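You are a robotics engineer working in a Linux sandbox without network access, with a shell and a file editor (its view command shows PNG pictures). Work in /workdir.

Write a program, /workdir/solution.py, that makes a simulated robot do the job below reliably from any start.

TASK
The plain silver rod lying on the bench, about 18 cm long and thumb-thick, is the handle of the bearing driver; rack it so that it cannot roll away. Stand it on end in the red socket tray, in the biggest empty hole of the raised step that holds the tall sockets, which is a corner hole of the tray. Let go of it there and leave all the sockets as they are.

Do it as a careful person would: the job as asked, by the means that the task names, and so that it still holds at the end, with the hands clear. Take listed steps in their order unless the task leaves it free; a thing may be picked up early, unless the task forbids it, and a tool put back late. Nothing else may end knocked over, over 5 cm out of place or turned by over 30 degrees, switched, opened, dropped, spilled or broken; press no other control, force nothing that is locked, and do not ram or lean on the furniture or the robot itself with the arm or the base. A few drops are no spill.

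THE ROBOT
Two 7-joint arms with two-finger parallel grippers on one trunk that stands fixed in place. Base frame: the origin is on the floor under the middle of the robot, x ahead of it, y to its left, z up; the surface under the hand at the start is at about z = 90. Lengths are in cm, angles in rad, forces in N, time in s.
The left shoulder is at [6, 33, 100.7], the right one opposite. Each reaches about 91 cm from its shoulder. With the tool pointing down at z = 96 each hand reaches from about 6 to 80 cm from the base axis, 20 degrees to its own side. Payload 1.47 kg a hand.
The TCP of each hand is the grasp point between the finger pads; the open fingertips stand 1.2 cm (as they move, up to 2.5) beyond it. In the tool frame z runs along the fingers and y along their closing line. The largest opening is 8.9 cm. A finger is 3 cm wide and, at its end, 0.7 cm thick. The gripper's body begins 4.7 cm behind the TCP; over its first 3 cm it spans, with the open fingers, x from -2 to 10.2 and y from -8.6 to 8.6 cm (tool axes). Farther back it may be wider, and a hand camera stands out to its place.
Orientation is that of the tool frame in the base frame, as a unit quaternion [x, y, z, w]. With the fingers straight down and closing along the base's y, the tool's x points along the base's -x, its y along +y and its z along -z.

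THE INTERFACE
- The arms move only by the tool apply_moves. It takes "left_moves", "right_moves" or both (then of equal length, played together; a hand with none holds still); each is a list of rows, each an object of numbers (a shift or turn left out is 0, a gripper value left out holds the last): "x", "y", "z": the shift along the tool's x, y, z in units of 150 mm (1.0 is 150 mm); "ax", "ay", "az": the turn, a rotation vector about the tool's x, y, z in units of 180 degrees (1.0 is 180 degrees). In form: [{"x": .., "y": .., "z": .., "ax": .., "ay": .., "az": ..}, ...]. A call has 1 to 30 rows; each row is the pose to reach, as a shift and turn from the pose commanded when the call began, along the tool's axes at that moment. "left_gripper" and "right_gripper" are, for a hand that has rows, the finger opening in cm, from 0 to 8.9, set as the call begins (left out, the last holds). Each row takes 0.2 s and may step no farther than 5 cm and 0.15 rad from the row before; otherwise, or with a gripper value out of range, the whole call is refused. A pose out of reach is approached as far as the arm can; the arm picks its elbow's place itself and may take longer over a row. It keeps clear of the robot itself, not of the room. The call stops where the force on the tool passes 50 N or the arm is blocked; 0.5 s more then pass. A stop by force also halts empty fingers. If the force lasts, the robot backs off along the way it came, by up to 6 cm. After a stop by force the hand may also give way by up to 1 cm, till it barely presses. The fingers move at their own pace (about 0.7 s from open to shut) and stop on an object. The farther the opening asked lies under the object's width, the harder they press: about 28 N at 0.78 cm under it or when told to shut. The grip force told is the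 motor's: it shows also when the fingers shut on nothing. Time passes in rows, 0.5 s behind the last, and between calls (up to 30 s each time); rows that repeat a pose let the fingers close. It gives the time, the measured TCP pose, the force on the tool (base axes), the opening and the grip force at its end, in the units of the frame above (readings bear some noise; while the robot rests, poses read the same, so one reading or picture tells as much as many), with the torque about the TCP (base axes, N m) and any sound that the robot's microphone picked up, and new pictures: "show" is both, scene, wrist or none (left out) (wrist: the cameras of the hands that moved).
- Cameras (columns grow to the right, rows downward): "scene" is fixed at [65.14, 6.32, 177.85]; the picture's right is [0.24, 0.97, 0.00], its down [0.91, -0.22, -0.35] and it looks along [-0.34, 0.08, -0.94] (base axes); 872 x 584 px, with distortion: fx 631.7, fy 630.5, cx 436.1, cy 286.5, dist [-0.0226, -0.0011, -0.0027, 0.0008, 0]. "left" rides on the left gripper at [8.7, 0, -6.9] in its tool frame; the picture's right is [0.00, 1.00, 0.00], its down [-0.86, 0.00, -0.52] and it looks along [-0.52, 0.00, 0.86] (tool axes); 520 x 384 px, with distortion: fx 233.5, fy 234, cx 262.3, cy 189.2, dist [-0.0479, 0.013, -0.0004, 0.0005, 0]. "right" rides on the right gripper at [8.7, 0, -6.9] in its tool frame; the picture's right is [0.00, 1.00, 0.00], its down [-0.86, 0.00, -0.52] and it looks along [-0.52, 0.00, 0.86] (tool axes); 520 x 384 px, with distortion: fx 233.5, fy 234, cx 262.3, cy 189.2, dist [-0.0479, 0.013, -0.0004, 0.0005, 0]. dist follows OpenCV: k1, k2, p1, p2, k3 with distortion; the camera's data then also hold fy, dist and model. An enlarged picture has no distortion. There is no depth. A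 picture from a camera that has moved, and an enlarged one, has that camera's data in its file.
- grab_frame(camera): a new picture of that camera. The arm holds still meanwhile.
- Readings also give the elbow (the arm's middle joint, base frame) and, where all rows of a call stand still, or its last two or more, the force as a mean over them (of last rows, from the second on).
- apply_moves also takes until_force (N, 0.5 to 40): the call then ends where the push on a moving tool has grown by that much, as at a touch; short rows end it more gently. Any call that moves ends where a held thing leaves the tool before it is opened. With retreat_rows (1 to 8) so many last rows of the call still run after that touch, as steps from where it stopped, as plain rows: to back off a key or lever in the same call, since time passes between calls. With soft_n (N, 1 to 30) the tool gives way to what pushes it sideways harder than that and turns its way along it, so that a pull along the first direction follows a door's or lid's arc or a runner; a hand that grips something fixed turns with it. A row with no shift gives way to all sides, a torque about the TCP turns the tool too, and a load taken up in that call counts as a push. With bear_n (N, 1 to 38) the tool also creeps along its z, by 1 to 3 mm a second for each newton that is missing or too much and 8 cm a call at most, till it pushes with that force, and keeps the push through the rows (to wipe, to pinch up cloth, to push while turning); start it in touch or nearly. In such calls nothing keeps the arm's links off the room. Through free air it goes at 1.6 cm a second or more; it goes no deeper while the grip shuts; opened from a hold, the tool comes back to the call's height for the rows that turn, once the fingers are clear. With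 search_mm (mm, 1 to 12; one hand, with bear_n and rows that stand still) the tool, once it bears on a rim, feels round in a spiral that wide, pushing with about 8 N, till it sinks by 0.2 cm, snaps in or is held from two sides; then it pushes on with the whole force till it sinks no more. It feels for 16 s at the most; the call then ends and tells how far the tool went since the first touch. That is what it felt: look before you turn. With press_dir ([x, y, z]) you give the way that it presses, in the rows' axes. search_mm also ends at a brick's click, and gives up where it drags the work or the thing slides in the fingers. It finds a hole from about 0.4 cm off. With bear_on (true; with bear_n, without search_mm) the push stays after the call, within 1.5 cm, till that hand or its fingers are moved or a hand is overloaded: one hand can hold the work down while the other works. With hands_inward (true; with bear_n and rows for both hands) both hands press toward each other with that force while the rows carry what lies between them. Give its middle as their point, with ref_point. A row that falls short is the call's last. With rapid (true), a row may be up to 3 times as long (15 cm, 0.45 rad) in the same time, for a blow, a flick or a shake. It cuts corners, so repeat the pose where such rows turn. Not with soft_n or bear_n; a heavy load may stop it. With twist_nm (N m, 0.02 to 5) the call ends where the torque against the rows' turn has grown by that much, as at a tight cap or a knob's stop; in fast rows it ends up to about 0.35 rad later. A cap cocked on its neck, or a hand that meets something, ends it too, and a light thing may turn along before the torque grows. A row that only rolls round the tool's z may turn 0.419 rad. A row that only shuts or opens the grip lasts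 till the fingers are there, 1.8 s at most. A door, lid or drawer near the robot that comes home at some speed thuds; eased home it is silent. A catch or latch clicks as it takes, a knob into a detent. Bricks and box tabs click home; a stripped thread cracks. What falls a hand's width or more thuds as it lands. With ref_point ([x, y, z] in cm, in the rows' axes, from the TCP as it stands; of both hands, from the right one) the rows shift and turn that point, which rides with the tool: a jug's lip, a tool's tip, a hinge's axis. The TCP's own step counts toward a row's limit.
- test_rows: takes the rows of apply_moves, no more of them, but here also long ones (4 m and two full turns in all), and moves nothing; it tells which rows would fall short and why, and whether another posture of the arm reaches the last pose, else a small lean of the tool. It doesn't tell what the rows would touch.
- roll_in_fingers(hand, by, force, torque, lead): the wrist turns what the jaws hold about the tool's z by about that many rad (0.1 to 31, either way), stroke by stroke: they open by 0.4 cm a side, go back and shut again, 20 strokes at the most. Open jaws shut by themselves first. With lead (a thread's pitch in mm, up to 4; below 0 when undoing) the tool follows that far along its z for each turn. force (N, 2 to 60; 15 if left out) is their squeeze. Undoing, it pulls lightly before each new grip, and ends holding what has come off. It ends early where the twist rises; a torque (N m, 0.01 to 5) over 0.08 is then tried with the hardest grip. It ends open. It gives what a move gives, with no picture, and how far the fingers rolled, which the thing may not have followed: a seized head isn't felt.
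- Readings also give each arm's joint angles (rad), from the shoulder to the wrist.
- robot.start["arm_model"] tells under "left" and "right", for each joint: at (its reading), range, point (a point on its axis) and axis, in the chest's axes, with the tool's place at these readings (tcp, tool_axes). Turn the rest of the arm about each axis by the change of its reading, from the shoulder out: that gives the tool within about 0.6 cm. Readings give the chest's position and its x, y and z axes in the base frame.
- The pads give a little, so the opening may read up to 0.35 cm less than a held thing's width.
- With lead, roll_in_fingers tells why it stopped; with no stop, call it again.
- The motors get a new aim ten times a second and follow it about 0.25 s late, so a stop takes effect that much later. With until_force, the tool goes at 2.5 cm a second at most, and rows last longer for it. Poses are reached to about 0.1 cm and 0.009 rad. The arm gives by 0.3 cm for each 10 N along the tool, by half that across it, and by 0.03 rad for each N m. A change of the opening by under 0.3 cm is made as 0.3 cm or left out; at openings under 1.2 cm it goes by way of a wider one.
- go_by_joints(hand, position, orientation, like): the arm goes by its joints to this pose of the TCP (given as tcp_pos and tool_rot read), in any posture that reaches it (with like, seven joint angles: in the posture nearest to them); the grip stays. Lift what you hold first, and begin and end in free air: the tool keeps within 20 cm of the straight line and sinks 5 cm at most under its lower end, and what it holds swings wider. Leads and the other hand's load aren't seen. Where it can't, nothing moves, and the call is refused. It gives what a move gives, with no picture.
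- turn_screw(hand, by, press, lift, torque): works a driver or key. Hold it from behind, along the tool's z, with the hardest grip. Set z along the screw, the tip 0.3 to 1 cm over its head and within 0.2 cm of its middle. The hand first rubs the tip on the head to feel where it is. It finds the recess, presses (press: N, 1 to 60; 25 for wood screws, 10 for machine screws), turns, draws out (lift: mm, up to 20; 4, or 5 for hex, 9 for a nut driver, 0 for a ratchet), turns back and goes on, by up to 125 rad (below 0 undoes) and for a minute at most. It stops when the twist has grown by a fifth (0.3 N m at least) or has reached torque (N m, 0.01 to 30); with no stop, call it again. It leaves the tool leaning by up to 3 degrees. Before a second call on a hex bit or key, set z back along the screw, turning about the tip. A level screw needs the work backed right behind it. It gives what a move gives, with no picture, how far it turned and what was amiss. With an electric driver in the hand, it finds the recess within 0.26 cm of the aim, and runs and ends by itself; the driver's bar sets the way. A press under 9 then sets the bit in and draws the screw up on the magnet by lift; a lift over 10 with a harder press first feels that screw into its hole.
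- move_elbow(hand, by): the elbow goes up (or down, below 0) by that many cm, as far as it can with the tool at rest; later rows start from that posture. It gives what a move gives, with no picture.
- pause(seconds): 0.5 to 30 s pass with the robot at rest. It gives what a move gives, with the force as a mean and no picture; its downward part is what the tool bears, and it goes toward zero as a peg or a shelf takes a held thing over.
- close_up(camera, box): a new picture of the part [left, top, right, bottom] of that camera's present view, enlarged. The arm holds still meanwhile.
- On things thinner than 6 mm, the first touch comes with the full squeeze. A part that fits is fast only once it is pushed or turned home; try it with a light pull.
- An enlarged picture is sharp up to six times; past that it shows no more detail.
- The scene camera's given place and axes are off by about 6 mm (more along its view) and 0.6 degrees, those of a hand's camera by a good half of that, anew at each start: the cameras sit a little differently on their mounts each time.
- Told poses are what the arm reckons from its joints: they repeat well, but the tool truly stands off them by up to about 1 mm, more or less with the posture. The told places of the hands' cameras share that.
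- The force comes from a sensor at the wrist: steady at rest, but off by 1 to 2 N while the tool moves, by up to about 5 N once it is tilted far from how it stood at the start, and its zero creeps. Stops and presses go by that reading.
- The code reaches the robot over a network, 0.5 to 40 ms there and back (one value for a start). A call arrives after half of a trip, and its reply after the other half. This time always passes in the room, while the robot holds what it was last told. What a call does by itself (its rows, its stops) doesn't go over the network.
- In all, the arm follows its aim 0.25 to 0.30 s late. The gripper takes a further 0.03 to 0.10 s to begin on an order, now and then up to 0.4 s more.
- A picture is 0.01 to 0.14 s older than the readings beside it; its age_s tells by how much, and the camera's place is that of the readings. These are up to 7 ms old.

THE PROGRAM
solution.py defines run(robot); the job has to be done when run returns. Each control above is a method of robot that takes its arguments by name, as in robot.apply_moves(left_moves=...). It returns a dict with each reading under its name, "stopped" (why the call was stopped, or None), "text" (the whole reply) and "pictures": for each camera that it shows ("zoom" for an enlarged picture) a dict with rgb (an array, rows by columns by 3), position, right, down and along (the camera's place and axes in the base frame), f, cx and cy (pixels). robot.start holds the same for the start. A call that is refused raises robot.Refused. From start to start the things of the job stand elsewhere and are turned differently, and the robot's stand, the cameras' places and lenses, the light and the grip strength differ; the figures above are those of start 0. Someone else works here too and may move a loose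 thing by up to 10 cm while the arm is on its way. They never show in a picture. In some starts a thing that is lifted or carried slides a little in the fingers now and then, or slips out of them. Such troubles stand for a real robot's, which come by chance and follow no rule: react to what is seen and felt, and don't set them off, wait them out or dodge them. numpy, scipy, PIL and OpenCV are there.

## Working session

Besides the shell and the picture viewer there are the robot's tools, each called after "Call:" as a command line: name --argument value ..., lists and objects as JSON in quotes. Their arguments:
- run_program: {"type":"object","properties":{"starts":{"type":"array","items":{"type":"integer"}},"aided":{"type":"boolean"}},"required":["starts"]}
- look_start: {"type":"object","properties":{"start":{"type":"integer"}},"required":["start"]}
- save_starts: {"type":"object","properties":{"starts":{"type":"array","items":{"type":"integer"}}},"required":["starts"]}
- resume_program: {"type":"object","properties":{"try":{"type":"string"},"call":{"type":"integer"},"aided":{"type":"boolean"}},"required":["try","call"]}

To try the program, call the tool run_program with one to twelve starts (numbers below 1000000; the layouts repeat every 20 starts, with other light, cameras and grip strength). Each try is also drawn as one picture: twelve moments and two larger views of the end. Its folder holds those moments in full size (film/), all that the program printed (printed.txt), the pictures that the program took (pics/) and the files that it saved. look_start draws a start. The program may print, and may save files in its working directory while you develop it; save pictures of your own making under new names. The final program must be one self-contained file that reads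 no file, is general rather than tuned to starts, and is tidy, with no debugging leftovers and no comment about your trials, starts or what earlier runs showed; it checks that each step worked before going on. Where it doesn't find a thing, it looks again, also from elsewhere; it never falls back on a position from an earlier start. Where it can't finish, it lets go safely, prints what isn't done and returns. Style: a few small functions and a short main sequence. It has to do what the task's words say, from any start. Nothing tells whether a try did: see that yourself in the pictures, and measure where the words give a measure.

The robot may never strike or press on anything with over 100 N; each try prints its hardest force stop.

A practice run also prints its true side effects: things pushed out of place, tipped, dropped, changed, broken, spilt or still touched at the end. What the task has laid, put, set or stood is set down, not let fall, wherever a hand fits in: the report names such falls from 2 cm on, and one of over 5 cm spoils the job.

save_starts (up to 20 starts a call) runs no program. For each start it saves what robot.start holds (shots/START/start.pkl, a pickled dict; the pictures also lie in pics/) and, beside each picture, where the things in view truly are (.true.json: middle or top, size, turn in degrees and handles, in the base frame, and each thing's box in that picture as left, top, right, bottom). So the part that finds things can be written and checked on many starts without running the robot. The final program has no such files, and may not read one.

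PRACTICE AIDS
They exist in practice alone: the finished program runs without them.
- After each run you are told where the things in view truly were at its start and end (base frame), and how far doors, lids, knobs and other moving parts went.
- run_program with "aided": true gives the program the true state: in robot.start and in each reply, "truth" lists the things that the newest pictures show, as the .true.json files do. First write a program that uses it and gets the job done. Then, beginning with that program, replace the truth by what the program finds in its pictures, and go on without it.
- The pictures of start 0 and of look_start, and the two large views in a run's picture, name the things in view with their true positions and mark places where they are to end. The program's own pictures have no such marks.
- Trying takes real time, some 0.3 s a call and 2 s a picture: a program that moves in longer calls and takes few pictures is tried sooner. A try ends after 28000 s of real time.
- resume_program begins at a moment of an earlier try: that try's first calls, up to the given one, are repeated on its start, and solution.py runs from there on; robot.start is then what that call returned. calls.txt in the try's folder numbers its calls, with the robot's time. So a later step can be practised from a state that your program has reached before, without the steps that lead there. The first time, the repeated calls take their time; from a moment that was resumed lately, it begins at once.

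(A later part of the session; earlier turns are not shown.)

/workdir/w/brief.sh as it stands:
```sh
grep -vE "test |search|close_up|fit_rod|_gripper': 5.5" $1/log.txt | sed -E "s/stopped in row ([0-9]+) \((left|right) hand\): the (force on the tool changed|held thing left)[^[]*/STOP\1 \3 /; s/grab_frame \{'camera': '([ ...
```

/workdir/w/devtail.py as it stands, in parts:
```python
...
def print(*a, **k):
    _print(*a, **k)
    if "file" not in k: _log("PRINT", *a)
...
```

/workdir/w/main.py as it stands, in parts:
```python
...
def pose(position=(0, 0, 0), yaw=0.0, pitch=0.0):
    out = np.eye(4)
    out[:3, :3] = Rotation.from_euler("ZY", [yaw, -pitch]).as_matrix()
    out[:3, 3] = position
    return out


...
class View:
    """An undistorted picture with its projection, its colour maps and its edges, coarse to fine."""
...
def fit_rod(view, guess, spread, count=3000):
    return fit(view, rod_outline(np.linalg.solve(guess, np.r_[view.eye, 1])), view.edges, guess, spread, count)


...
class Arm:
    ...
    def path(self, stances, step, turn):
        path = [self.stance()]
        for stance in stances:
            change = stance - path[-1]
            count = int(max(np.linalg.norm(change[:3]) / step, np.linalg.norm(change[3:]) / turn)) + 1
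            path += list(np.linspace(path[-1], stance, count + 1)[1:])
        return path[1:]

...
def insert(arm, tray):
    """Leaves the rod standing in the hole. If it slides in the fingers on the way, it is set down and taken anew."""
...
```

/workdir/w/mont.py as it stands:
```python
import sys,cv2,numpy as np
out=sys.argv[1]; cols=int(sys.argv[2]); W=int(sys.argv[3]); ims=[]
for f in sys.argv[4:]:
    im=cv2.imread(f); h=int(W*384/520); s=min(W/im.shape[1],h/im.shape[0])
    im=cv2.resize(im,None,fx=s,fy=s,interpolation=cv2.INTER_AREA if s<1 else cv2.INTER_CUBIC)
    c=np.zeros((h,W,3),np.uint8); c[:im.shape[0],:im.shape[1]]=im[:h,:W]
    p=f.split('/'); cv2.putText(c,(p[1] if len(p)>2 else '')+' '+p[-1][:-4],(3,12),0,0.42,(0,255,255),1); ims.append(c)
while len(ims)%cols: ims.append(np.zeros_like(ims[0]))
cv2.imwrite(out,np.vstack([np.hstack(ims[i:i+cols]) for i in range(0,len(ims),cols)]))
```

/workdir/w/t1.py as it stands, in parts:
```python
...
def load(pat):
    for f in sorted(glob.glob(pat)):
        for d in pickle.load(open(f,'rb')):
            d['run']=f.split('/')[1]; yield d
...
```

Call:
run_program --starts '[1,12,6]' --aided true

```text
start 1: the program ran to its end; ended at 1418 s after 1965 calls; force stops 0; side effects: none; picture: runs/034_start1/film.png
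truly, at the start (base frame, cm): driver handle middle [53.0, 3.6, 91.2], turned 105.0 degrees; red tray back row 1 hole top [72.7, 2.3, 90.4], turned -105.0 degrees; short socket middle [70.4, 8.4, 91.7], turned -107.0 degrees; short socket middle [69.9, 6.4, 91.7], turned -131.0 degrees; short socket middle [71.0, 10.5, 91.7], turned -139.0 degrees; short socket middle [69.3, 4.4, 91.7], turned -111.0 degrees; short socket middle [71.8, 12.6, 91.8], turned -35.0 degrees; short socket middle [72.5, 15.0, 91.8], turned -109.0 degrees; short socket middle [73.3, 17.6, 91.8], turned -105.0 degrees
truly, at the end (base frame, cm): driver handle middle [79.5, 5.4, 96.2], turned 25.0 degrees; red tray back row 1 hole top [72.8, 2.3, 90.4], turned -105.0 degrees
truly, parts that move: tester hex turns from 0 (shut) to 60 (open) degrees: 0 at the start, 0 to 0 on the way, 0 at the end; red peak pointer turns from 0 (shut) to 62 (open) degrees: 0 at the start, 0 to 0 on the way, 0 at the end
Setting the rod down: injected.
Setting the rod down: injected.
Setback: the rod is not seen standing.
Setback: the rod is out of reach.
Setback: something is under the fingers.
Setback: something is under the fingers.
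Setback: something is under the fingers.
Setback: the rod is out of reach.
Setback: something is under the fingers.
Setback: something is under the fingers.
Setback: the rod is out of reach.
Setback: the rod is out of reach.
Setback: the rod is out of reach.
Setback: something is under the fingers.
Setback: something is under the fingers.
Setback: something is under the fingers.
Setback: the rod is out of reach.
Setback: something is under the fingers.
Setback: the rod is out of reach.
Setback: something is under the fingers.
Setback: something is under the fingers.
Setback: something is under the fingers.
Setback: something is under the fingers.
Setback: something is under the fingers.
Setback: the rod is out of reach.
Setback: something is under the fingers.
Setback: the rod is out of reach.
Setback: the rod is out of reach.
Setback: something is under the fingers.
Setback: something is under the fingers.
Setback: something is under the fingers.
Setback: something is under the fingers.
Setback: something is under the fingers.
Setback: something is under the fingers.
Setback: the rod is out of reach.
Setback: the rod is out of reach.
Setback: something is under the fingers.
Setback: the rod is out of reach.
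Setback: something is under the fingers.
Setback: the rod is out of reach.
Setback: something is under the fingers.
Setback: something is under the fingers.
Not done: the rod has not been stood in the red tray.

start 12: the program ran to its end; ended at 145 s after 81 calls; force stops 0; side effects: none; picture: runs/034_start12/film.png
truly, at the start (base frame, cm): driver handle middle [41.9, 7.3, 91.2], turned 99.0 degrees; red tray back row 1 hole top [72.7, 7.3, 90.4], turned -105.0 degrees; short socket middle [71.0, 15.5, 91.7], turned -139.0 degrees; short socket middle [70.4, 13.4, 91.7], turned -107.0 degrees; short socket middle [71.8, 17.6, 91.8], turned -35.0 degrees; short socket middle [72.5, 20.0, 91.8], turned -109.0 degrees; short socket middle [69.9, 11.4, 91.7], turned -131.0 degrees; short socket middle [69.3, 9.4, 91.7], turned -111.0 degrees; short socket middle [73.3, 22.6, 91.8], turned -105.0 degrees; short socket middle [74.1, 25.4, 91.8], turned -103.0 degrees; socket tray middle [75.4, 23.2, 91.9], turned -105.0 degrees; deep socket middle [76.9, 20.8, 93.5], turned -85.0 degrees; deep socket middle [77.8, 23.5, 93.5], turned -113.0 degrees; deep socket middle [78.6, 26.2, 93.5], turned -83.0 degrees; deep socket middle [79.4, 28.6, 93.5], turned 65.0 degrees
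truly, at the end (base frame, cm): driver handle middle [72.5, 7.2, 99.6], turned -17.0 degrees; red tray back row 1 hole top [72.7, 7.3, 90.4], turned -105.0 degrees; tester hex middle [55.3, -53.8, 95.0], turned to 0.0 degrees (shut 0.0, open 60.0); red peak pointer middle [59.8, -51.7, 94.6], turned to 0.0 degrees (shut 0.0, open 62.0)
truly, parts that move: tester hex turns from 0 (shut) to 60 (open) degrees: 0 at the start, 0 to 0 on the way, 0 at the end; red peak pointer turns from 0 (shut) to 62 (open) degrees: 0 at the start, 0 to 0 on the way, 0 at the end
Setback: the rod is no longer where it was seen.
Setting the rod down: injected.
Setting the rod down: injected.
Done: the rod stands in the corner hole of the red tray.

start 6: the program ran to its end; ended at 105 s after 59 calls; force stops 0; side effects: none; picture: runs/034_start6/film.png
truly, at the start (base frame, cm): driver handle middle [56.1, -14.4, 91.2], turned 67.0 degrees; red tray back row 1 hole top [72.7, 2.3, 90.4], turned -105.0 degrees; short socket middle [69.3, 4.4, 91.7], turned -111.0 degrees; short socket middle [69.9, 6.4, 91.7], turned -131.0 degrees; short socket middle [70.4, 8.4, 91.7], turned -107.0 degrees; short socket middle [71.0, 10.5, 91.7], turned -139.0 degrees; short socket middle [71.8, 12.6, 91.8], turned -35.0 degrees; short socket middle [72.5, 15.0, 91.8], turned -109.0 degrees
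truly, at the end (base frame, cm): driver handle middle [72.8, 2.4, 99.6], turned -17.0 degrees; red tray back row 1 hole top [72.7, 2.3, 90.4], turned -105.0 degrees; tester hex middle [55.2, -58.9, 95.0], turned to 0.0 degrees (shut 0.0, open 60.0); red peak pointer middle [59.8, -56.7, 94.6], turned to 0.0 degrees (shut 0.0, open 62.0)
truly, parts that move: tester hex turns from 0 (shut) to 60 (open) degrees: 0 at the start, 0 to 0 on the way, 0 at the end; red peak pointer turns from 0 (shut) to 62 (open) degrees: 0 at the start, 0 to 0 on the way, 0 at the end
Setting the rod down: injected.
Setting the rod down: injected.
Done: the rod stands in the corner hole of the red tray.
```

```bash
cd /workdir; bash w/brief.sh runs/034_start1 | sed -n 20,85p; ls runs/034_start1/pics | grep png | head -30 | tr '\n' ' '
```

```text
 43.4 #23 left 3 {} [54.62, -7.38, 97.64] F [-0.4, 0.1, -2.1] q [-0.5 1.4 0.7] [53.7, -7.1, 95.5] 
 46.0 #24 left 9 {} [57.0, -11.12, 104.66] F [-0.1, 0.4, -1.7] q [-1.4 0.6 1.6] [58.2, -11.4, 102.7] 
 47.2 #25 left 3 uf8 [57.17, -12.24, 105.0] F [-0.1, 0.4, -1.9] q [-2. 0.8 2.1] [58.9, -12.6, 103.5] 
 48.2 #27 left ([58.9, -12.6, 103.6], 0.0, 90)
 48.2 follow 0.23 0.55 0.30 0.26 0.37 0.40 held [-0.48 0.24 -1.58] 15.3 foot [ 58.61 -12.35 94.95] rise 89.6
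 52.3 #28 left 9 uf4 [59.1, -4.59, 104.83] F [0.0, 0.3, -1.6] q [-2.1 0.6 2.3] [60.9, -5.0, 103.3] 
 53.3 #30 left ([60.9, -5.0, 103.4], 4.0, 90)
 53.3 follow 0.34 0.51 0.32 0.32 0.40 0.40 held [-0.49 0.26 -1.54] 14.9 foot [60.48 -4.69 94.8 ] rise 89.7
 53.3 fit_tray 0.51 [72.16 2.55 94.57] yaw 74.4 rise -0.9 moved [0.01 0.16 0.77]
 53.3 fit_tray 0.51 [72.19 2.57 94.54] yaw 74.5 rise -0.8 moved [0.03 0.14 0.74]
 60.6 #31 left 13 uf4 [69.76, 0.9, 105.63] F [-0.1, 0.3, -1.7] q [-2.3 0.4 2.3] [71.5, 0.5, 104.1] 
 60.6 PRINT Setting the rod down: injected.
 62.6 #34 left ([71.5, 0.5, 104.2], 7.0, 90)
 62.6 follow 0.36 0.56 0.41 0.35 0.38 0.41 held [-0.49 0.25 -1.56] 15.2 foot [71.19 0.8 95.6 ] rise 89.7
 65.8 #35 left 11 {} [56.86, -12.2, 105.72] F [0.2, 0.5, -1.6] q [-1.9 0.7 2.1] [58.6, -12.6, 104.2] 
 69.1 #36 left 17 uf6 [56.88, -12.34, 100.68] F [0.3, 0.0, 0.3] q [-2.1 0.8 2.2] STOP14 force on the tool changed [58.7, -12.7, 99.2] 
 71.8 #38 left 5 {} [48.01, -10.37, 104.56] F [-0.2, 0.2, 0.0] q [-1.9 0.8 2.2] [58.6, -12.7, 99.2] 
 71.8 #39 left ([58.6, -12.7, 99.2], 156.0, 90)
 73.3 #40 left 4 {} [52.98, -11.29, 100.32] F [-0.1, 0.0, 0.2] q [-2. 0.8 2.3] [58.6, -12.7, 99.2] 
 76.3 #41 left 12 uf6 [58.8, -12.35, 100.13] F [-0.2, 0.2, 0.4] q [-2.1 0.8 2.2] [58.6, -12.7, 99.2] 
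 77.4 #42 left 1 {g: 0} [58.79, -12.37, 100.16] F [-0.3, 0.5, 0.8] q [-2.1 0.8 2.2] [58.7, -12.3, 99.2] 
 78.5 #44 left ([58.7, -12.3, 99.2], -86.0, 90)
 79.7 #46 left ([58.7, -12.3, 99.2], -87.0, 90)
 79.7 follow 0.32 0.37 0.37 0.37 0.34 0.34 held [-0.29 0.35 -1.03] 20.2 foot [ 60.58 -12.43 90.45] rise 84.7
 81.3 #47 left 3 {} [58.79, -12.35, 105.22] F [0.0, 0.4, -1.6] q [-2. 0.7 2.1] [58.7, -12.3, 104.3] 
 82.4 #49 left ([58.7, -12.3, 104.3], -61.0, 90)
 82.4 follow 0.27 0.34 0.34 0.33 0.35 0.35 held [-0.16 0.3 -0.55] 22.4 foot [ 60.49 -12.41 95.82] rise 82.6
 86.3 #50 left 8 uf4 [59.86, -4.87, 105.19] F [-0.3, 0.3, -1.5] q [-1.8 0.5 2. ] [59.7, -4.8, 104.2] 
 87.3 #52 left ([59.7, -4.8, 104.2], -15.0, 82)
 87.3 follow 0.32 0.34 0.35 0.39 0.39 0.45 held [-0.17 0.31 -0.53] 22.2 foot [60.3 -4.55 95.61] rise 89.2
 87.3 fit_tray 0.51 [72.27 2.51 94.62] yaw 74.6 rise -0.8 moved [-0.02 -0.12 0.05]
 87.3 fit_tray 0.51 [72.28 2.53 94.57] yaw 74.4 rise -0.7 moved [ 0.01 -0.13 -0. ]
 95.3 #53 left 15 uf4 [71.84, 2.28, 105.11] F [-0.2, 0.2, -1.6] q [-2. 0.3 1.9] [71.7, 2.3, 104.2] 
 95.3 PRINT Setting the rod down: injected.
 97.3 #56 left ([71.6, 2.3, 104.2], -13.0, 83)
 97.3 follow 0.34 0.39 0.42 0.43 0.39 0.42 held [-0.1 0.34 -0.54] 22.4 foot [72.38 2.59 95.61] rise 89.4
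 99.4 #57 left 17 uf6 [71.82, 2.24, 103.94] F [0.6, 0.0, -0.2] q [-2. 0.3 2. ] STOP5 force on the tool changed [71.6, 2.3, 103.0] 
 102.3 #59 left 5 {} [63.02, 4.12, 107.93] F [0.0, 0.0, 0.2] q [-1.9 0.3 2. ] [79.5, 5.4, 96.2] 
 102.3 #60 left ([79.5, 5.4, 96.2], 25.0, 47)
 110.5 PRINT Setback: the rod is not seen standing.
 115.6 #70 left 15 {} [32.04, 44.92, 119.97] F [-0.1, -0.1, 0.1] q [-0.2 1.9 0.3] [79.5, 5.4, 96.2] 
 115.6 #71 scene ([79.5, 5.4, 96.2], 25.0, 47)
 115.6 fit_tray 0.50 [77.76 34.03 92.02] yaw -105.4 rise -0.5 moved [-0.02 0.45 -1.78]
 115.6 fit_tray 0.75 [72.31 2.5 94.79] yaw 74.5 rise -0.6 moved [0.11 0.11 0.99]
 115.6 fit_tray 0.16 [80.53 44.52 91.8 ] yaw -105.0 rise -0.2 moved [ 2.52 2.22 -2. ]
 115.6 #72 scene ([79.5, 5.4, 96.2], 25.0, 47)
 126.2 #76 left 8 {} [45.06, 18.03, 121.9] F [0.2, -0.2, -0.3] q [-0.3 1. 0.6] [79.5, 5.4, 96.2] 
 126.2 #77 left ([79.5, 5.4, 96.2], 25.0, 47)
 130.7 #80 left 9 {} [31.94, 44.99, 119.99] F [-0.1, -0.6, 0.1] q [-0.2 1.9 0.3] [79.5, 5.4, 96.2] 
 130.7 #97 scene ([79.5, 5.4, 96.2], 25.0, 47)
 136.1 #101 left 8 {} [45.05, 18.1, 121.92] F [0.0, 0.1, 0.1] q [-0.3 1. 0.6] [79.5, 5.4, 96.2] 
 136.1 #102 left ([79.5, 5.4, 96.2], 25.0, 47)
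 141.3 #106 left 9 {} [31.95, 44.94, 120.17] F [-0.1, -0.7, 0.0] q [-0.2 1.9 0.3] [79.5, 5.4, 96.2] 
 141.3 PRINT Setback: the rod is out of reach.
 141.3 #115 scene ([79.5, 5.4, 96.2], 25.0, 47)
 141.3 fit_tray 0.51 [77.77 34.04 91.97] yaw -105.5 rise -0.2 moved [-0.03 0.46 -1.83]
 141.3 fit_tray 0.75 [72.3 2.49 94.88] yaw 74.5 rise -0.6 moved [0.11 0.12 1.08]
 141.3 fit_tray 0.16 [80.34 44.81 91.82] yaw -104.3 rise -0.6 moved [ 2.27 1.97 -1.98]
 141.3 #116 scene ([79.5, 5.4, 96.2], 25.0, 47)
 150.3 #120 left 8 {} [45.07, 18.14, 121.83] F [-0.2, 0.2, 0.0] q [-0.4 1. 0.6] [79.5, 5.4, 96.2] 
 150.3 #121 left ([79.5, 5.4, 96.2], 25.0, 47)
 155.8 #125 left 9 {} [31.93, 44.95, 119.9] F [0.2, 0.0, 0.1] q [-0.2 1.9 0.3] [79.5, 5.4, 96.2] 
 155.8 #142 scene ([79.5, 5.4, 96.2], 25.0, 47)
 162.1 #146 left 8 {} [45.13, 18.14, 121.99] F [-0.1, 0.1, 0.3] q [-0.4 1. 0.6] [79.5, 5.4, 96.2] 
 162.1 #147 left ([79.5, 5.4, 96.2], 25.0, 47)
 168.6 #152 left 9 {} [31.95, 45.08, 119.96] F [0.2, -0.1, 0.0] q [-0.2 1.9 0.3] [79.5, 5.4, 96.2] 
000_left.png 000_right.png 000_scene.png 009_scene.png 010_scene.png 011_zoom.png 012_zoom.png 013_zoom.png 017_left.png 019_left.png 023_left.png 025_left.png 033_left.png 037_left.png 042_left.png 049_left.png 055_left.png 057_left.png 060_left.png 064_left.png 069_left.png 074_left.png 087_scene.png 088_scene.png 089_zoom.png 090_zoom.png 091_zoom.png 093_left.png 094_zoom.png 1001_scene.png 
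```

```bash
cd /workdir; P=runs/034_start1/pics; python3 w/mont.py w/m.png 3 520 $P/042_left.png $P/049_left.png $P/055_left.png $P/064_left.png $P/069_left.png $P/074_left.png; grep -A1 -E "#(39|44) " runs/034_start1/log.txt | cut -c1-170;  grep -A1 -E "grab_frame" runs/034_start6/log.txt | grep -E "grab|fit_rod"| tail -22 | cut -c1-150
```

```text
  71.8 #39 grab_frame {'camera': 'left'} ([58.6, -12.7, 99.2], 156.0, 90)
  71.8        fit_rod 0.50 [ 59.77 -12.65  99.21] yaw -9.5 rise 90.0 moved [-0.09  0.05 -1.5 ]
--
  78.5 #44 grab_frame {'camera': 'left'} ([58.7, -12.3, 99.2], -86.0, 90)
  78.5        fit_rod 0.36 [ 60.2  -12.19  99.29] yaw 156.4 rise 87.1 moved [ 0.13  0.48 -0.34]
  34.9 #19 grab_frame {'camera': 'right'} ([55.9, -14.3, 91.2], 67.0, 4)
  34.9        fit_rod 0.54 [ 55.56 -14.65  91.33] yaw 66.4 rise 0.1 moved [-0.01  0.01 -0.  ]
  43.9 #24 grab_frame {'camera': 'right'} ([69.0, -18.3, 104.5], -180.0, 90)
  43.9        fit_rod 0.60 [ 68.77 -18.24 104.17] yaw -111.3 rise 89.6 moved [ 0.16 -0.02  0.03]
  49.2 #27 grab_frame {'camera': 'right'} ([71.2, -10.5, 104.3], 31.0, 90)
  49.2        fit_rod 0.64 [ 70.99 -10.4  103.99] yaw -20.3 rise 89.6 moved [-0.01  0.   -0.01]
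  59.5 #31 grab_frame {'camera': 'right'} ([71.7, 0.4, 104.0], 80.0, 90)
  59.5        fit_rod 0.55 [ 71.39   0.36 103.84] yaw -128.6 rise 89.3 moved [ 0.17 -0.    0.12]
  68.7 #36 grab_frame {'camera': 'right'} ([69.2, -19.2, 99.2], 80.0, 90)
  68.7        fit_rod 0.59 [ 68.91 -19.29  99.  ] yaw 45.0 rise 90.0 moved [-0.3  -0.09  0.13]
  75.4 #41 grab_frame {'camera': 'right'} ([69.1, -19.1, 99.2], -36.0, 90)
  75.4        fit_rod 0.43 [ 68.86 -19.26  98.9 ] yaw 65.4 rise 89.2 moved [-0.12  0.04  0.04]
  76.6 #43 grab_frame {'camera': 'right'} ([69.1, -19.1, 99.2], -37.0, 90)
  76.6        fit_rod 0.42 [ 68.82 -19.29  98.92] yaw 60.3 rise 89.1 moved [ 0.01 -0.    0.04]
  79.3 #46 grab_frame {'camera': 'right'} ([69.1, -19.1, 104.0], -26.0, 90)
  79.3        fit_rod 0.58 [ 68.9  -19.08 103.66] yaw -90.6 rise 89.7 moved [-0.02  0.07 -0.18]
  84.5 #49 grab_frame {'camera': 'right'} ([71.2, -11.4, 104.0], 57.0, 90)
  84.5        fit_rod 0.60 [ 71.03 -11.46 103.68] yaw -137.1 rise 89.9 moved [ 0.01  0.01 -0.02]
  93.5 #53 grab_frame {'camera': 'right'} ([72.8, 2.3, 103.8], 56.0, 89)
  93.5        fit_rod 0.63 [ 72.54   2.29 103.49] yaw 32.3 rise 89.5 moved [-0.01  0.05  0.05]
  99.4 #57 grab_frame {'camera': 'right'} ([72.8, 2.4, 99.6], -17.0, 90)
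  99.4        fit_rod 0.46 [73.02  2.82 99.  ] yaw 63.4 rise 90.0 moved [-0.3   0.07 -0.67]
```

View /workdir/w/m.png

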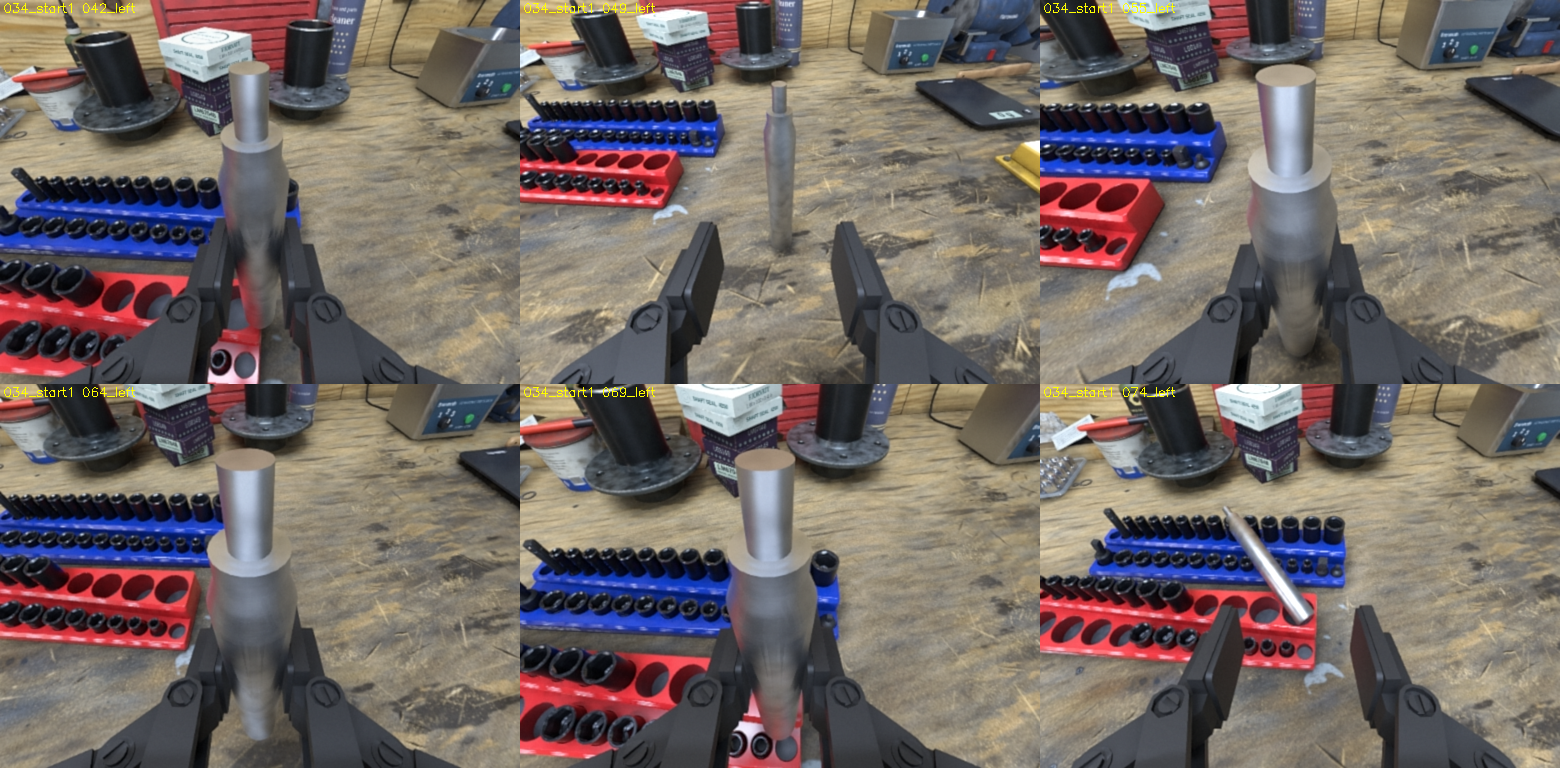

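```bash
cd /workdir; cat > w/tmp_d.py <<'E'
import pickle, glob, numpy as np, sys
sys.path.insert(0,'w'); import main as M
for f in sorted(glob.glob('runs/*/data.pkl')):
    if int(f[5:8])<31: continue
    D=pickle.load(open(f,'rb')); tray=None; last=None
    for d in D[:70]:
        for x in d.get('fits',[]):
            if x[0]=='fit_tray' and d['cam']!='scene' and x[2][0]>3 and x[4]>0.4: tray=x[5]
        w=d.get('where',[])
        if 'let_go' in w and d['rod']:
            g=d['fits'][0][1]; v=M.View(d); old=d['fits'][0][5]
            tz=tray[2,3]-3.8 if tray is not None else 90
            print(f[5:-9],d['n'],'tilt',d['rod']['tilt'],'z',d['rod']['centre'][2],'bench %.1f'%tz,end=' ')
            for z,sp in ((90.1,[0.3,3,3,0,0]),(90,[1.0,3,3,0,0]),(tz,[0.3,3,3,0,0]),(tz,[0.6,3,3,0,0])):
                e=M.pose([*g[:2,3],z+9.2],0.6,M.UPRIGHT)
                sc,rod=M.fit_rod(v,e,sp,12000)
                print('| %.2f'%sc,np.round(rod[:3,3]-d['rod']['centre'],1),end=' ')
            print()
        if 'measure_seat' in w and ('take_standing' in w or 'take_anew' in w) and d['rod']:
            g=d['fits'][0][1]; v=M.View(d)
            print('    seat',f[5:-9],d['n'],'guess',np.round(g[:3,3]-d['rod']['centre'],1),end=' ')
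            for sp in ([1.3,.9,.9,.05,.012],[1.3,.9,2.2,.05,.012],[1.3,.9,2.2,.02,.012]):
                sc,rod=M.fit_rod(v,g,sp,12000)
                print('| %.2f'%sc,np.round(rod[:3,3]-d['rod']['centre'],1),'lean %.1f'%np.degrees(np.arccos(min(1,rod[2,0]))),end=' ')
            print()
E
python3 w/tmp_d.py
```

```text
032_start2012 9 tilt 90 z 99.2 bench 90.0 | 0.56 [ 0.1  0.3 -0.2] | 0.56 [ 0.2  0.4 -0.4] | 0.56 [ 0.2  0.3 -0.3] | 0.56 [ 0.2  0.4 -0.3] 
    seat 032_start2012 14 guess [ 0.3  0.2 -0.3] | 0.47 [ 0.1  0.2 -0.4] lean 1.9 | 0.47 [ 0.1  0.2 -0.4] lean 1.8 | 0.48 [ 0.1  0.2 -0.3] lean 1.2 
032_start2012 26 tilt 90 z 99.2 bench 90.0 | 0.56 [ 0.2  0.2 -0.2] | 0.56 [ 0.2  0.3 -0.3] | 0.56 [ 0.2  0.3 -0.3] | 0.56 [ 0.2  0.3 -0.3] 
    seat 032_start2012 31 guess [ 0.3  0.3 -0.4] | 0.50 [ 0.1  0.3 -0.3] lean 1.1 | 0.48 [ 0.1  0.3 -0.4] lean 1.4 | 0.50 [ 0.   0.3 -0.3] lean 1.2 
032_start2012 45 tilt 90 z 99.6 bench 89.7 | 0.49 [ 0.6  0.7 -0.6] | 0.51 [ 1.6  1.7 -1.2] | 0.48 [ 1.2  1.4 -1. ] | 0.51 [ 1.6  1.7 -1.2] 
033_start10804 39 tilt 90 z 99.6 bench 89.5 | 0.50 [ 0.8  0.9 -0.6] | 0.50 [ 1.9  1.9 -1.1] | 0.50 [ 1.8  1.8 -1. ] | 0.50 [ 1.8  1.8 -1.1] 
033_start2012 37 tilt 90 z 99.6 bench 90.8 | 0.53 [ 1.7 -0.5 -0.4] | 0.53 [ 1.7 -0.5 -0.4] | 0.56 [ 0.4 -0.3  0.1] | 0.51 [ 1.3 -0.4 -0.2] 
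033_start20905 113 tilt 90 z 99.6 bench 90.3 | 0.53 [ 2.3 -0.1 -0.6] | 0.53 [ 2.3 -0.1 -0.6] | 0.49 [ 1.8 -0.  -0.4] | 0.53 [ 2.3 -0.1 -0.6] 
033_start31002 57 tilt 90 z 99.2 bench 90.2 | 0.56 [ 0.2 -0.2  0.2] | 0.56 [ 0.2 -0.1  0.2] | 0.56 [ 0.2 -0.2  0.2] | 0.56 [ 0.2 -0.1  0.2] 
    seat 033_start31002 62 guess [-0.   0.   0.3] | 0.57 [ 0.1 -0.3  0.1] lean 0.9 | 0.56 [ 0.1 -0.3  0.1] lean 0.8 | 0.56 [ 0.1 -0.3  0.1] lean 0.9 
033_start31002 74 tilt 90 z 99.2 bench 90.2 | 0.56 [ 0.1 -0.3  0.4] | 0.56 [ 0.1 -0.3  0.5] | 0.56 [ 0.1 -0.3  0.5] | 0.56 [ 0.1 -0.3  0.5] 
    seat 033_start31002 79 guess [-0.2 -0.1  0.4] | 0.49 [ 0.  -0.3  0.2] lean 1.7 | 0.49 [-0.  -0.4  0.2] lean 1.8 | 0.51 [ 0.2 -0.2  0.2] lean 1.0 
033_start31002 96 tilt 90 z 99.6 bench 90.1 | 0.48 [ 0.5 -0.   0. ] | 0.48 [ 0.4 -0.   0. ] | 0.48 [ 0.5 -0.  -0. ] | 0.48 [ 0.4 -0.   0. ] 
    seat 033_start31002 101 guess [0.2 0.2 0.1] | 0.54 [ 0.1 -0.4  0.1] lean 1.4 | 0.53 [-0.  -0.5  0.1] lean 2.0 | 0.59 [ 0.2 -0.2  0.1] lean 0.2 
033_start31002 113 tilt 82 z 92.6 bench 90.1 | 0.37 [ 0.1 -2.3  6.9] | 0.37 [-0.5 -2.8  7.6] | 0.37 [ 0.2 -2.2  6.8] | 0.36 [-0.2 -2.5  7.3] 
033_start31002 170 tilt 90 z 99.6 bench 90.2 | 0.45 [ 1.5  1.1 -0.6] | 0.45 [ 1.6  1.1 -0.7] | 0.43 [ 1.4  0.9 -0.5] | 0.45 [ 1.5  1.1 -0.6] 
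033_start422 79 tilt 90 z 99.6 bench 90.2 | 0.51 [ 1.4  0.7 -0.5] | 0.51 [ 1.4  0.7 -0.5] | 0.51 [ 1.4  0.6 -0.5] | 0.51 [ 1.4  0.6 -0.5] 
033_start826 61 tilt 90 z 99.6 bench 89.9 | 0.56 [ 0.8  0.9 -0.6] | 0.52 [ 1.6  1.6 -0.9] | 0.49 [ 1.4  1.4 -0.8] | 0.52 [ 1.6  1.6 -0.9] 
034_start1 39 tilt 90 z 99.2 bench 90.7 | 0.50 [1.2 0.1 0. ] | 0.49 [ 1.3  0.1 -0. ] | 0.59 [-0.6  0.4  0.7] | 0.52 [0.8 0.1 0.2] 
    seat 034_start1 44 guess [ 1.1 -0.3 -0. ] | 0.36 [1.5 0.1 0.1] lean 2.9 | 0.66 [-0.3  0.3  0.6] lean 0.2 | 0.66 [-0.3  0.3  0.6] lean 0.2 
034_start1 60 tilt 47 z 96.2 bench 90.8 | 0.20 [-11.   -2.7   2.8] | 0.21 [-6.1 -1.1  2. ] | 0.13 [-11.   -2.6   3.5] | 0.15 [-10.9  -2.7   3.2] 
034_start12 58 tilt 90 z 99.2 bench 90.2 | 0.63 [ 0.5  0.  -0.1] | 0.51 [ 1.9 -0.2 -0.7] | 0.63 [ 0.3  0.  -0.1] | 0.60 [ 0.8  0.  -0.2] 
    seat 034_start12 63 guess [ 0.5 -0.  -0.2] | 0.57 [-0.2  0.1  0.2] lean 0.4 | 0.56 [-0.2  0.1  0.1] lean 0.5 | 0.57 [-0.2  0.1  0.2] lean 0.4 
034_start12 79 tilt 90 z 99.6 bench 90.6 | 0.55 [ 1.4 -0.2 -0.6] | 0.55 [ 1.7 -0.2 -0.7] | 0.61 [ 0.2  0.  -0.1] | 0.56 [ 0.7 -0.  -0.3] 
034_start6 36 tilt 90 z 99.2 bench 89.7 | 0.59 [-0.3 -0.1 -0.2] | 0.59 [-0.2 -0.  -0.2] | 0.59 [-0.2 -0.  -0.3] | 0.59 [-0.2 -0.  -0.3] 
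    seat 034_start6 41 guess [-0.2 -0.2 -0.2] | 0.42 [-0.2 -0.2 -0.3] lean 0.9 | 0.43 [-0.3 -0.2 -0.3] lean 0.7 | 0.42 [-0.3 -0.2 -0.3] lean 0.9 
034_start6 57 tilt 90 z 99.6 bench 89.5 | 0.46 [ 0.   0.3 -0.6] | 0.50 [ 0.9  1.1 -1.1] | 0.50 [ 1.   1.1 -1.1] | 0.50 [ 1.   1.1 -1.1] 
```

```bash
cd /workdir; grep -v "test " runs/034_start1/log.txt | awk '$1>141.2 && $1<260' | cut -c1-175 | grep -v fit_tray | head -70
```

```text
 141.3 #106 left 9 {} [31.95, 44.94, 120.17] F [-0.1, -0.7, 0.0] q [-0.2  1.9  0.3] w 5.43 0.1  [79.5, 5.4, 96.2] 
 141.3 PRINT Setback: the rod is out of reach.
 141.3 #115 grab_frame {'camera': 'scene'} ([79.5, 5.4, 96.2], 25.0, 47)
 141.3        search [(1381.3, [77.0, 34.0]), (1374.46, [72.0, 2.0]), (738.5, [79.0, 47.0])]
 141.3 #116 grab_frame {'camera': 'scene'} ([79.5, 5.4, 96.2], 25.0, 47)
 141.3        search [(0.34, [2.0, -31.0]), (0.34, [1.0, 33.0]), (0.33, [78.0, 6.0])]
 141.3 #117 close_up {'camera': 'scene', 'box': [140, 0, 317, 45]} ([79.5, 5.4, 96.2], 25.0, 47)
 141.3        fit_rod 0.24 [  1.88 -32.14  92.62] yaw 90.5 rise 0.0 moved [-1.44  0.12  1.43]
 141.3        fit_rod 0.27 [  2.6  -32.02  91.63] yaw -90.4 rise 0.0 moved [1.32 0.6  0.44]
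 141.3 #118 close_up {'camera': 'scene', 'box': [559, 0, 733, 46]} ([79.5, 5.4, 96.2], 25.0, 47)
 141.3        fit_rod 0.23 [-8.000e-02  3.358e+01  9.045e+01] yaw 87.6 rise 0.0 moved [ 0.38  0.88 -0.74]
 141.3        fit_rod 0.22 [4.000e-02 3.160e+01 9.169e+01] yaw -93.1 rise 0.0 moved [ 1.6  -0.76  0.5 ]
 141.3 #119 close_up {'camera': 'scene', 'box': [371, 424, 556, 584]} ([79.5, 5.4, 96.2], 25.0, 47)
 141.3        fit_rod 0.34 [78.96  5.36 89.19] yaw 24.3 rise 0.0 moved [ 0.48 -0.61 -2.  ]
 141.3        fit_rod 0.35 [77.29  4.6  89.2 ] yaw -155.7 rise 0.0 moved [ 1.35  0.52 -1.99]
 150.3 #120 left 8 {} [45.07, 18.14, 121.83] F [-0.2, 0.2, 0.0] q [-0.4  1.   0.6] w 5.43 0.1  [79.5, 5.4, 96.2] 
 150.3 #121 grab_frame {'camera': 'left'} ([79.5, 5.4, 96.2], 25.0, 47)
 150.3        search [(0.5, [83.0, 3.0]), (0.31, [90.0, 5.0]), (0.29, [25.0, 25.0])]
 150.3 #122 close_up {'camera': 'left', 'box': [291, 0, 390, 108]} ([79.5, 5.4, 96.2], 25.0, 47)
 150.3        fit_rod 0.48 [82.37  2.62 91.18] yaw 16.5 rise 0.0 moved [-0.68  0.05 -0.01]
 150.3        fit_rod 0.40 [83.77  1.91 89.45] yaw -162.7 rise 0.0 moved [-0.48  1.   -1.74]
 150.3 #123 close_up {'camera': 'left', 'box': [270, 0, 381, 78]} ([79.5, 5.4, 96.2], 25.0, 47)
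 150.3        fit_rod 0.41 [87.53  3.43 89.27] yaw 21.5 rise 0.0 moved [-2.69 -0.99 -1.92]
 150.3        fit_rod 0.30 [88.26  3.75 89.33] yaw -159.4 rise 0.0 moved [ 1.89  1.   -1.86]
 153.4 #124 left 1 {'left_gripper': 5.5} [45.07, 18.06, 121.87] F [-0.3, 0.3, 0.0] q [-0.4  1.   0.6] w 5.43 0.1  [79.5, 5.4, 96.2] 
 155.8 #125 left 9 {} [31.93, 44.95, 119.9] F [0.2, 0.0, 0.1] q [-0.2  1.9  0.3] w 5.43 0.1  [79.5, 5.4, 96.2] 
 155.8 #142 grab_frame {'camera': 'scene'} ([79.5, 5.4, 96.2], 25.0, 47)
 155.8        search [(0.34, [1.0, 33.0]), (0.34, [2.0, -31.0]), (0.33, [78.0, 6.0])]
 155.8 #143 close_up {'camera': 'scene', 'box': [559, 0, 733, 46]} ([79.5, 5.4, 96.2], 25.0, 47)
 155.8        fit_rod 0.23 [ 0.64 33.46 91.11] yaw 90.2 rise 0.0 moved [ 0.26  0.16 -0.08]
 155.8        fit_rod 0.21 [ 0.73 31.42 92.58] yaw -93.1 rise 0.0 moved [ 1.78 -0.07  1.39]
 155.8 #144 close_up {'camera': 'scene', 'box': [140, 0, 317, 45]} ([79.5, 5.4, 96.2], 25.0, 47)
 155.8        fit_rod 0.22 [  2.44 -30.39  91.64] yaw 92.9 rise 0.0 moved [ 0.31 -0.44  0.45]
 155.8        fit_rod 0.28 [  2.18 -31.93  92.85] yaw -91.6 rise 0.0 moved [1.23 0.18 1.66]
 155.8 #145 close_up {'camera': 'scene', 'box': [371, 424, 556, 584]} ([79.5, 5.4, 96.2], 25.0, 47)
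 155.8        fit_rod 0.34 [78.96  5.35 89.19] yaw 24.3 rise 0.0 moved [ 0.48 -0.61 -2.  ]
 155.8        fit_rod 0.38 [77.26  4.85 89.19] yaw -155.0 rise 0.0 moved [ 1.26  0.28 -2.  ]
 162.1 #146 left 8 {} [45.13, 18.14, 121.99] F [-0.1, 0.1, 0.3] q [-0.4  1.   0.6] w 5.43 0.1  [79.5, 5.4, 96.2] 
 162.1 #147 grab_frame {'camera': 'left'} ([79.5, 5.4, 96.2], 25.0, 47)
 162.1        search [(0.5, [83.0, 3.0]), (0.33, [25.0, 14.0]), (0.32, [90.0, 6.0])]
 162.1 #148 close_up {'camera': 'left', 'box': [294, 0, 392, 113]} ([79.5, 5.4, 96.2], 25.0, 47)
 162.1        fit_rod 0.47 [82.26  2.71 91.29] yaw 16.6 rise 0.0 moved [-0.47  0.16  0.1 ]
 162.1        fit_rod 0.40 [84.07  1.99 89.37] yaw -163.0 rise 0.0 moved [-1.09  1.   -1.82]
 162.1 #149 close_up {'camera': 'left', 'box': [206, 326, 373, 384]} ([79.5, 5.4, 96.2], 25.0, 47)
 162.1        fit_rod 0.37 [24.6  14.74 92.97] yaw 90.0 rise 0.0 moved [1.04 0.5  1.78]
 162.1        fit_rod 0.33 [24.45 12.63 92.67] yaw -89.5 rise 0.0 moved [ 1.07 -0.65  1.48]
 162.1 #150 close_up {'camera': 'left', 'box': [283, 0, 371, 76]} ([79.5, 5.4, 96.2], 25.0, 47)
 162.1        fit_rod 0.33 [87.57  3.96 89.87] yaw 16.0 rise 0.0 moved [-2.92 -1.   -1.32]
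 162.1        fit_rod 0.25 [87.69  3.98 89.92] yaw -164.2 rise 0.0 moved [ 2.79  1.   -1.27]
 166.1 #151 left 1 {'left_gripper': 5.5} [45.15, 18.04, 121.97] F [-0.2, 0.3, 0.1] q [-0.4  1.   0.6] w 5.43 0.0  [79.5, 5.4, 96.2] 
 168.6 #152 left 9 {} [31.95, 45.08, 119.96] F [0.2, -0.1, 0.0] q [-0.2  1.9  0.3] w 5.43 0.1  [79.5, 5.4, 96.2] 
 173.8 #161 right 19 {} [76.63, 0.91, 100.98] F [-0.2, 0.2, 0.0] q [-0.4  0.6  0.4] w 5.49 0.1  [79.5, 5.4, 96.2] 
 173.8 #162 grab_frame {'camera': 'right'} ([79.5, 5.4, 96.2], 25.0, 47)
 173.8        fit_rod 0.37 [78.74  4.59 94.62] yaw 17.7 rise -1.6 moved [-2.93  2.92  1.62]
 173.8        fit_rod 0.36 [78.75  4.65 93.76] yaw -163.2 rise 0.5 moved [ 2.89 -2.97  0.76]
 176.2 #163 right 3 {} [72.96, 2.77, 97.81] F [-0.2, 0.1, 0.0] q [-0.3  1.1  0.3] w 5.49 0.1  [79.5, 5.4, 96.2] 
 177.9 #164 right 10 {'until_force': 6} [73.02, 2.72, 96.17] F [-0.8, 0.0, 0.5] q [-0.3  1.   0.3] w 5.52 0.4 stopped in row 6 (right hand): the force on the tool changed by a
 177.9 PRINT Setback: something is under the fingers.
 178.7 #165 right 1 {'right_gripper': 5.5} [73.03, 2.73, 96.18] F [-0.6, -0.3, 0.8] q [-0.3  1.   0.3] w 5.52 0.8  [79.5, 5.4, 96.2] 
 183.1 #166 right 19 {} [32.01, -45.03, 120.09] F [0.1, -0.1, 0.0] q [-0.1  1.8  0.1] w 5.49 0.1  [79.5, 5.4, 96.2] 
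 183.1 #167 grab_frame {'camera': 'scene'} ([79.5, 5.4, 96.2], 25.0, 47)
 183.1        search [(1378.89, [77.0, 34.0]), (1372.58, [72.0, 2.0]), (737.09, [79.0, 47.0])]
 183.1 #168 grab_frame {'camera': 'scene'} ([79.5, 5.4, 96.2], 25.0, 47)
 183.1        search [(0.36, [2.0, -31.0]), (0.33, [1.0, 33.0]), (0.33, [78.0, 6.0])]
 183.1 #169 close_up {'camera': 'scene', 'box': [138, 0, 315, 45]} ([79.5, 5.4, 96.2], 25.0, 47)
 183.1        fit_rod 0.23 [  2.21 -32.2   92.69] yaw 87.1 rise 0.0 moved [-1.2  -0.21  1.5 ]
 183.1        fit_rod 0.27 [  2.51 -31.55  92.99] yaw -92.4 rise 0.0 moved [0.55 0.51 1.8 ]
 183.1 #170 close_up {'camera': 'scene', 'box': [559, 0, 733, 46]} ([79.5, 5.4, 96.2], 25.0, 47)
 183.1        fit_rod 0.25 [ 0.2  33.42 90.68] yaw 88.5 rise 0.0 moved [ 0.22  0.6  -0.51]
 183.1        fit_rod 0.19 [ 0.53 31.47 92.18] yaw -94.0 rise 0.0 moved [ 1.73 -0.27  0.99]
```

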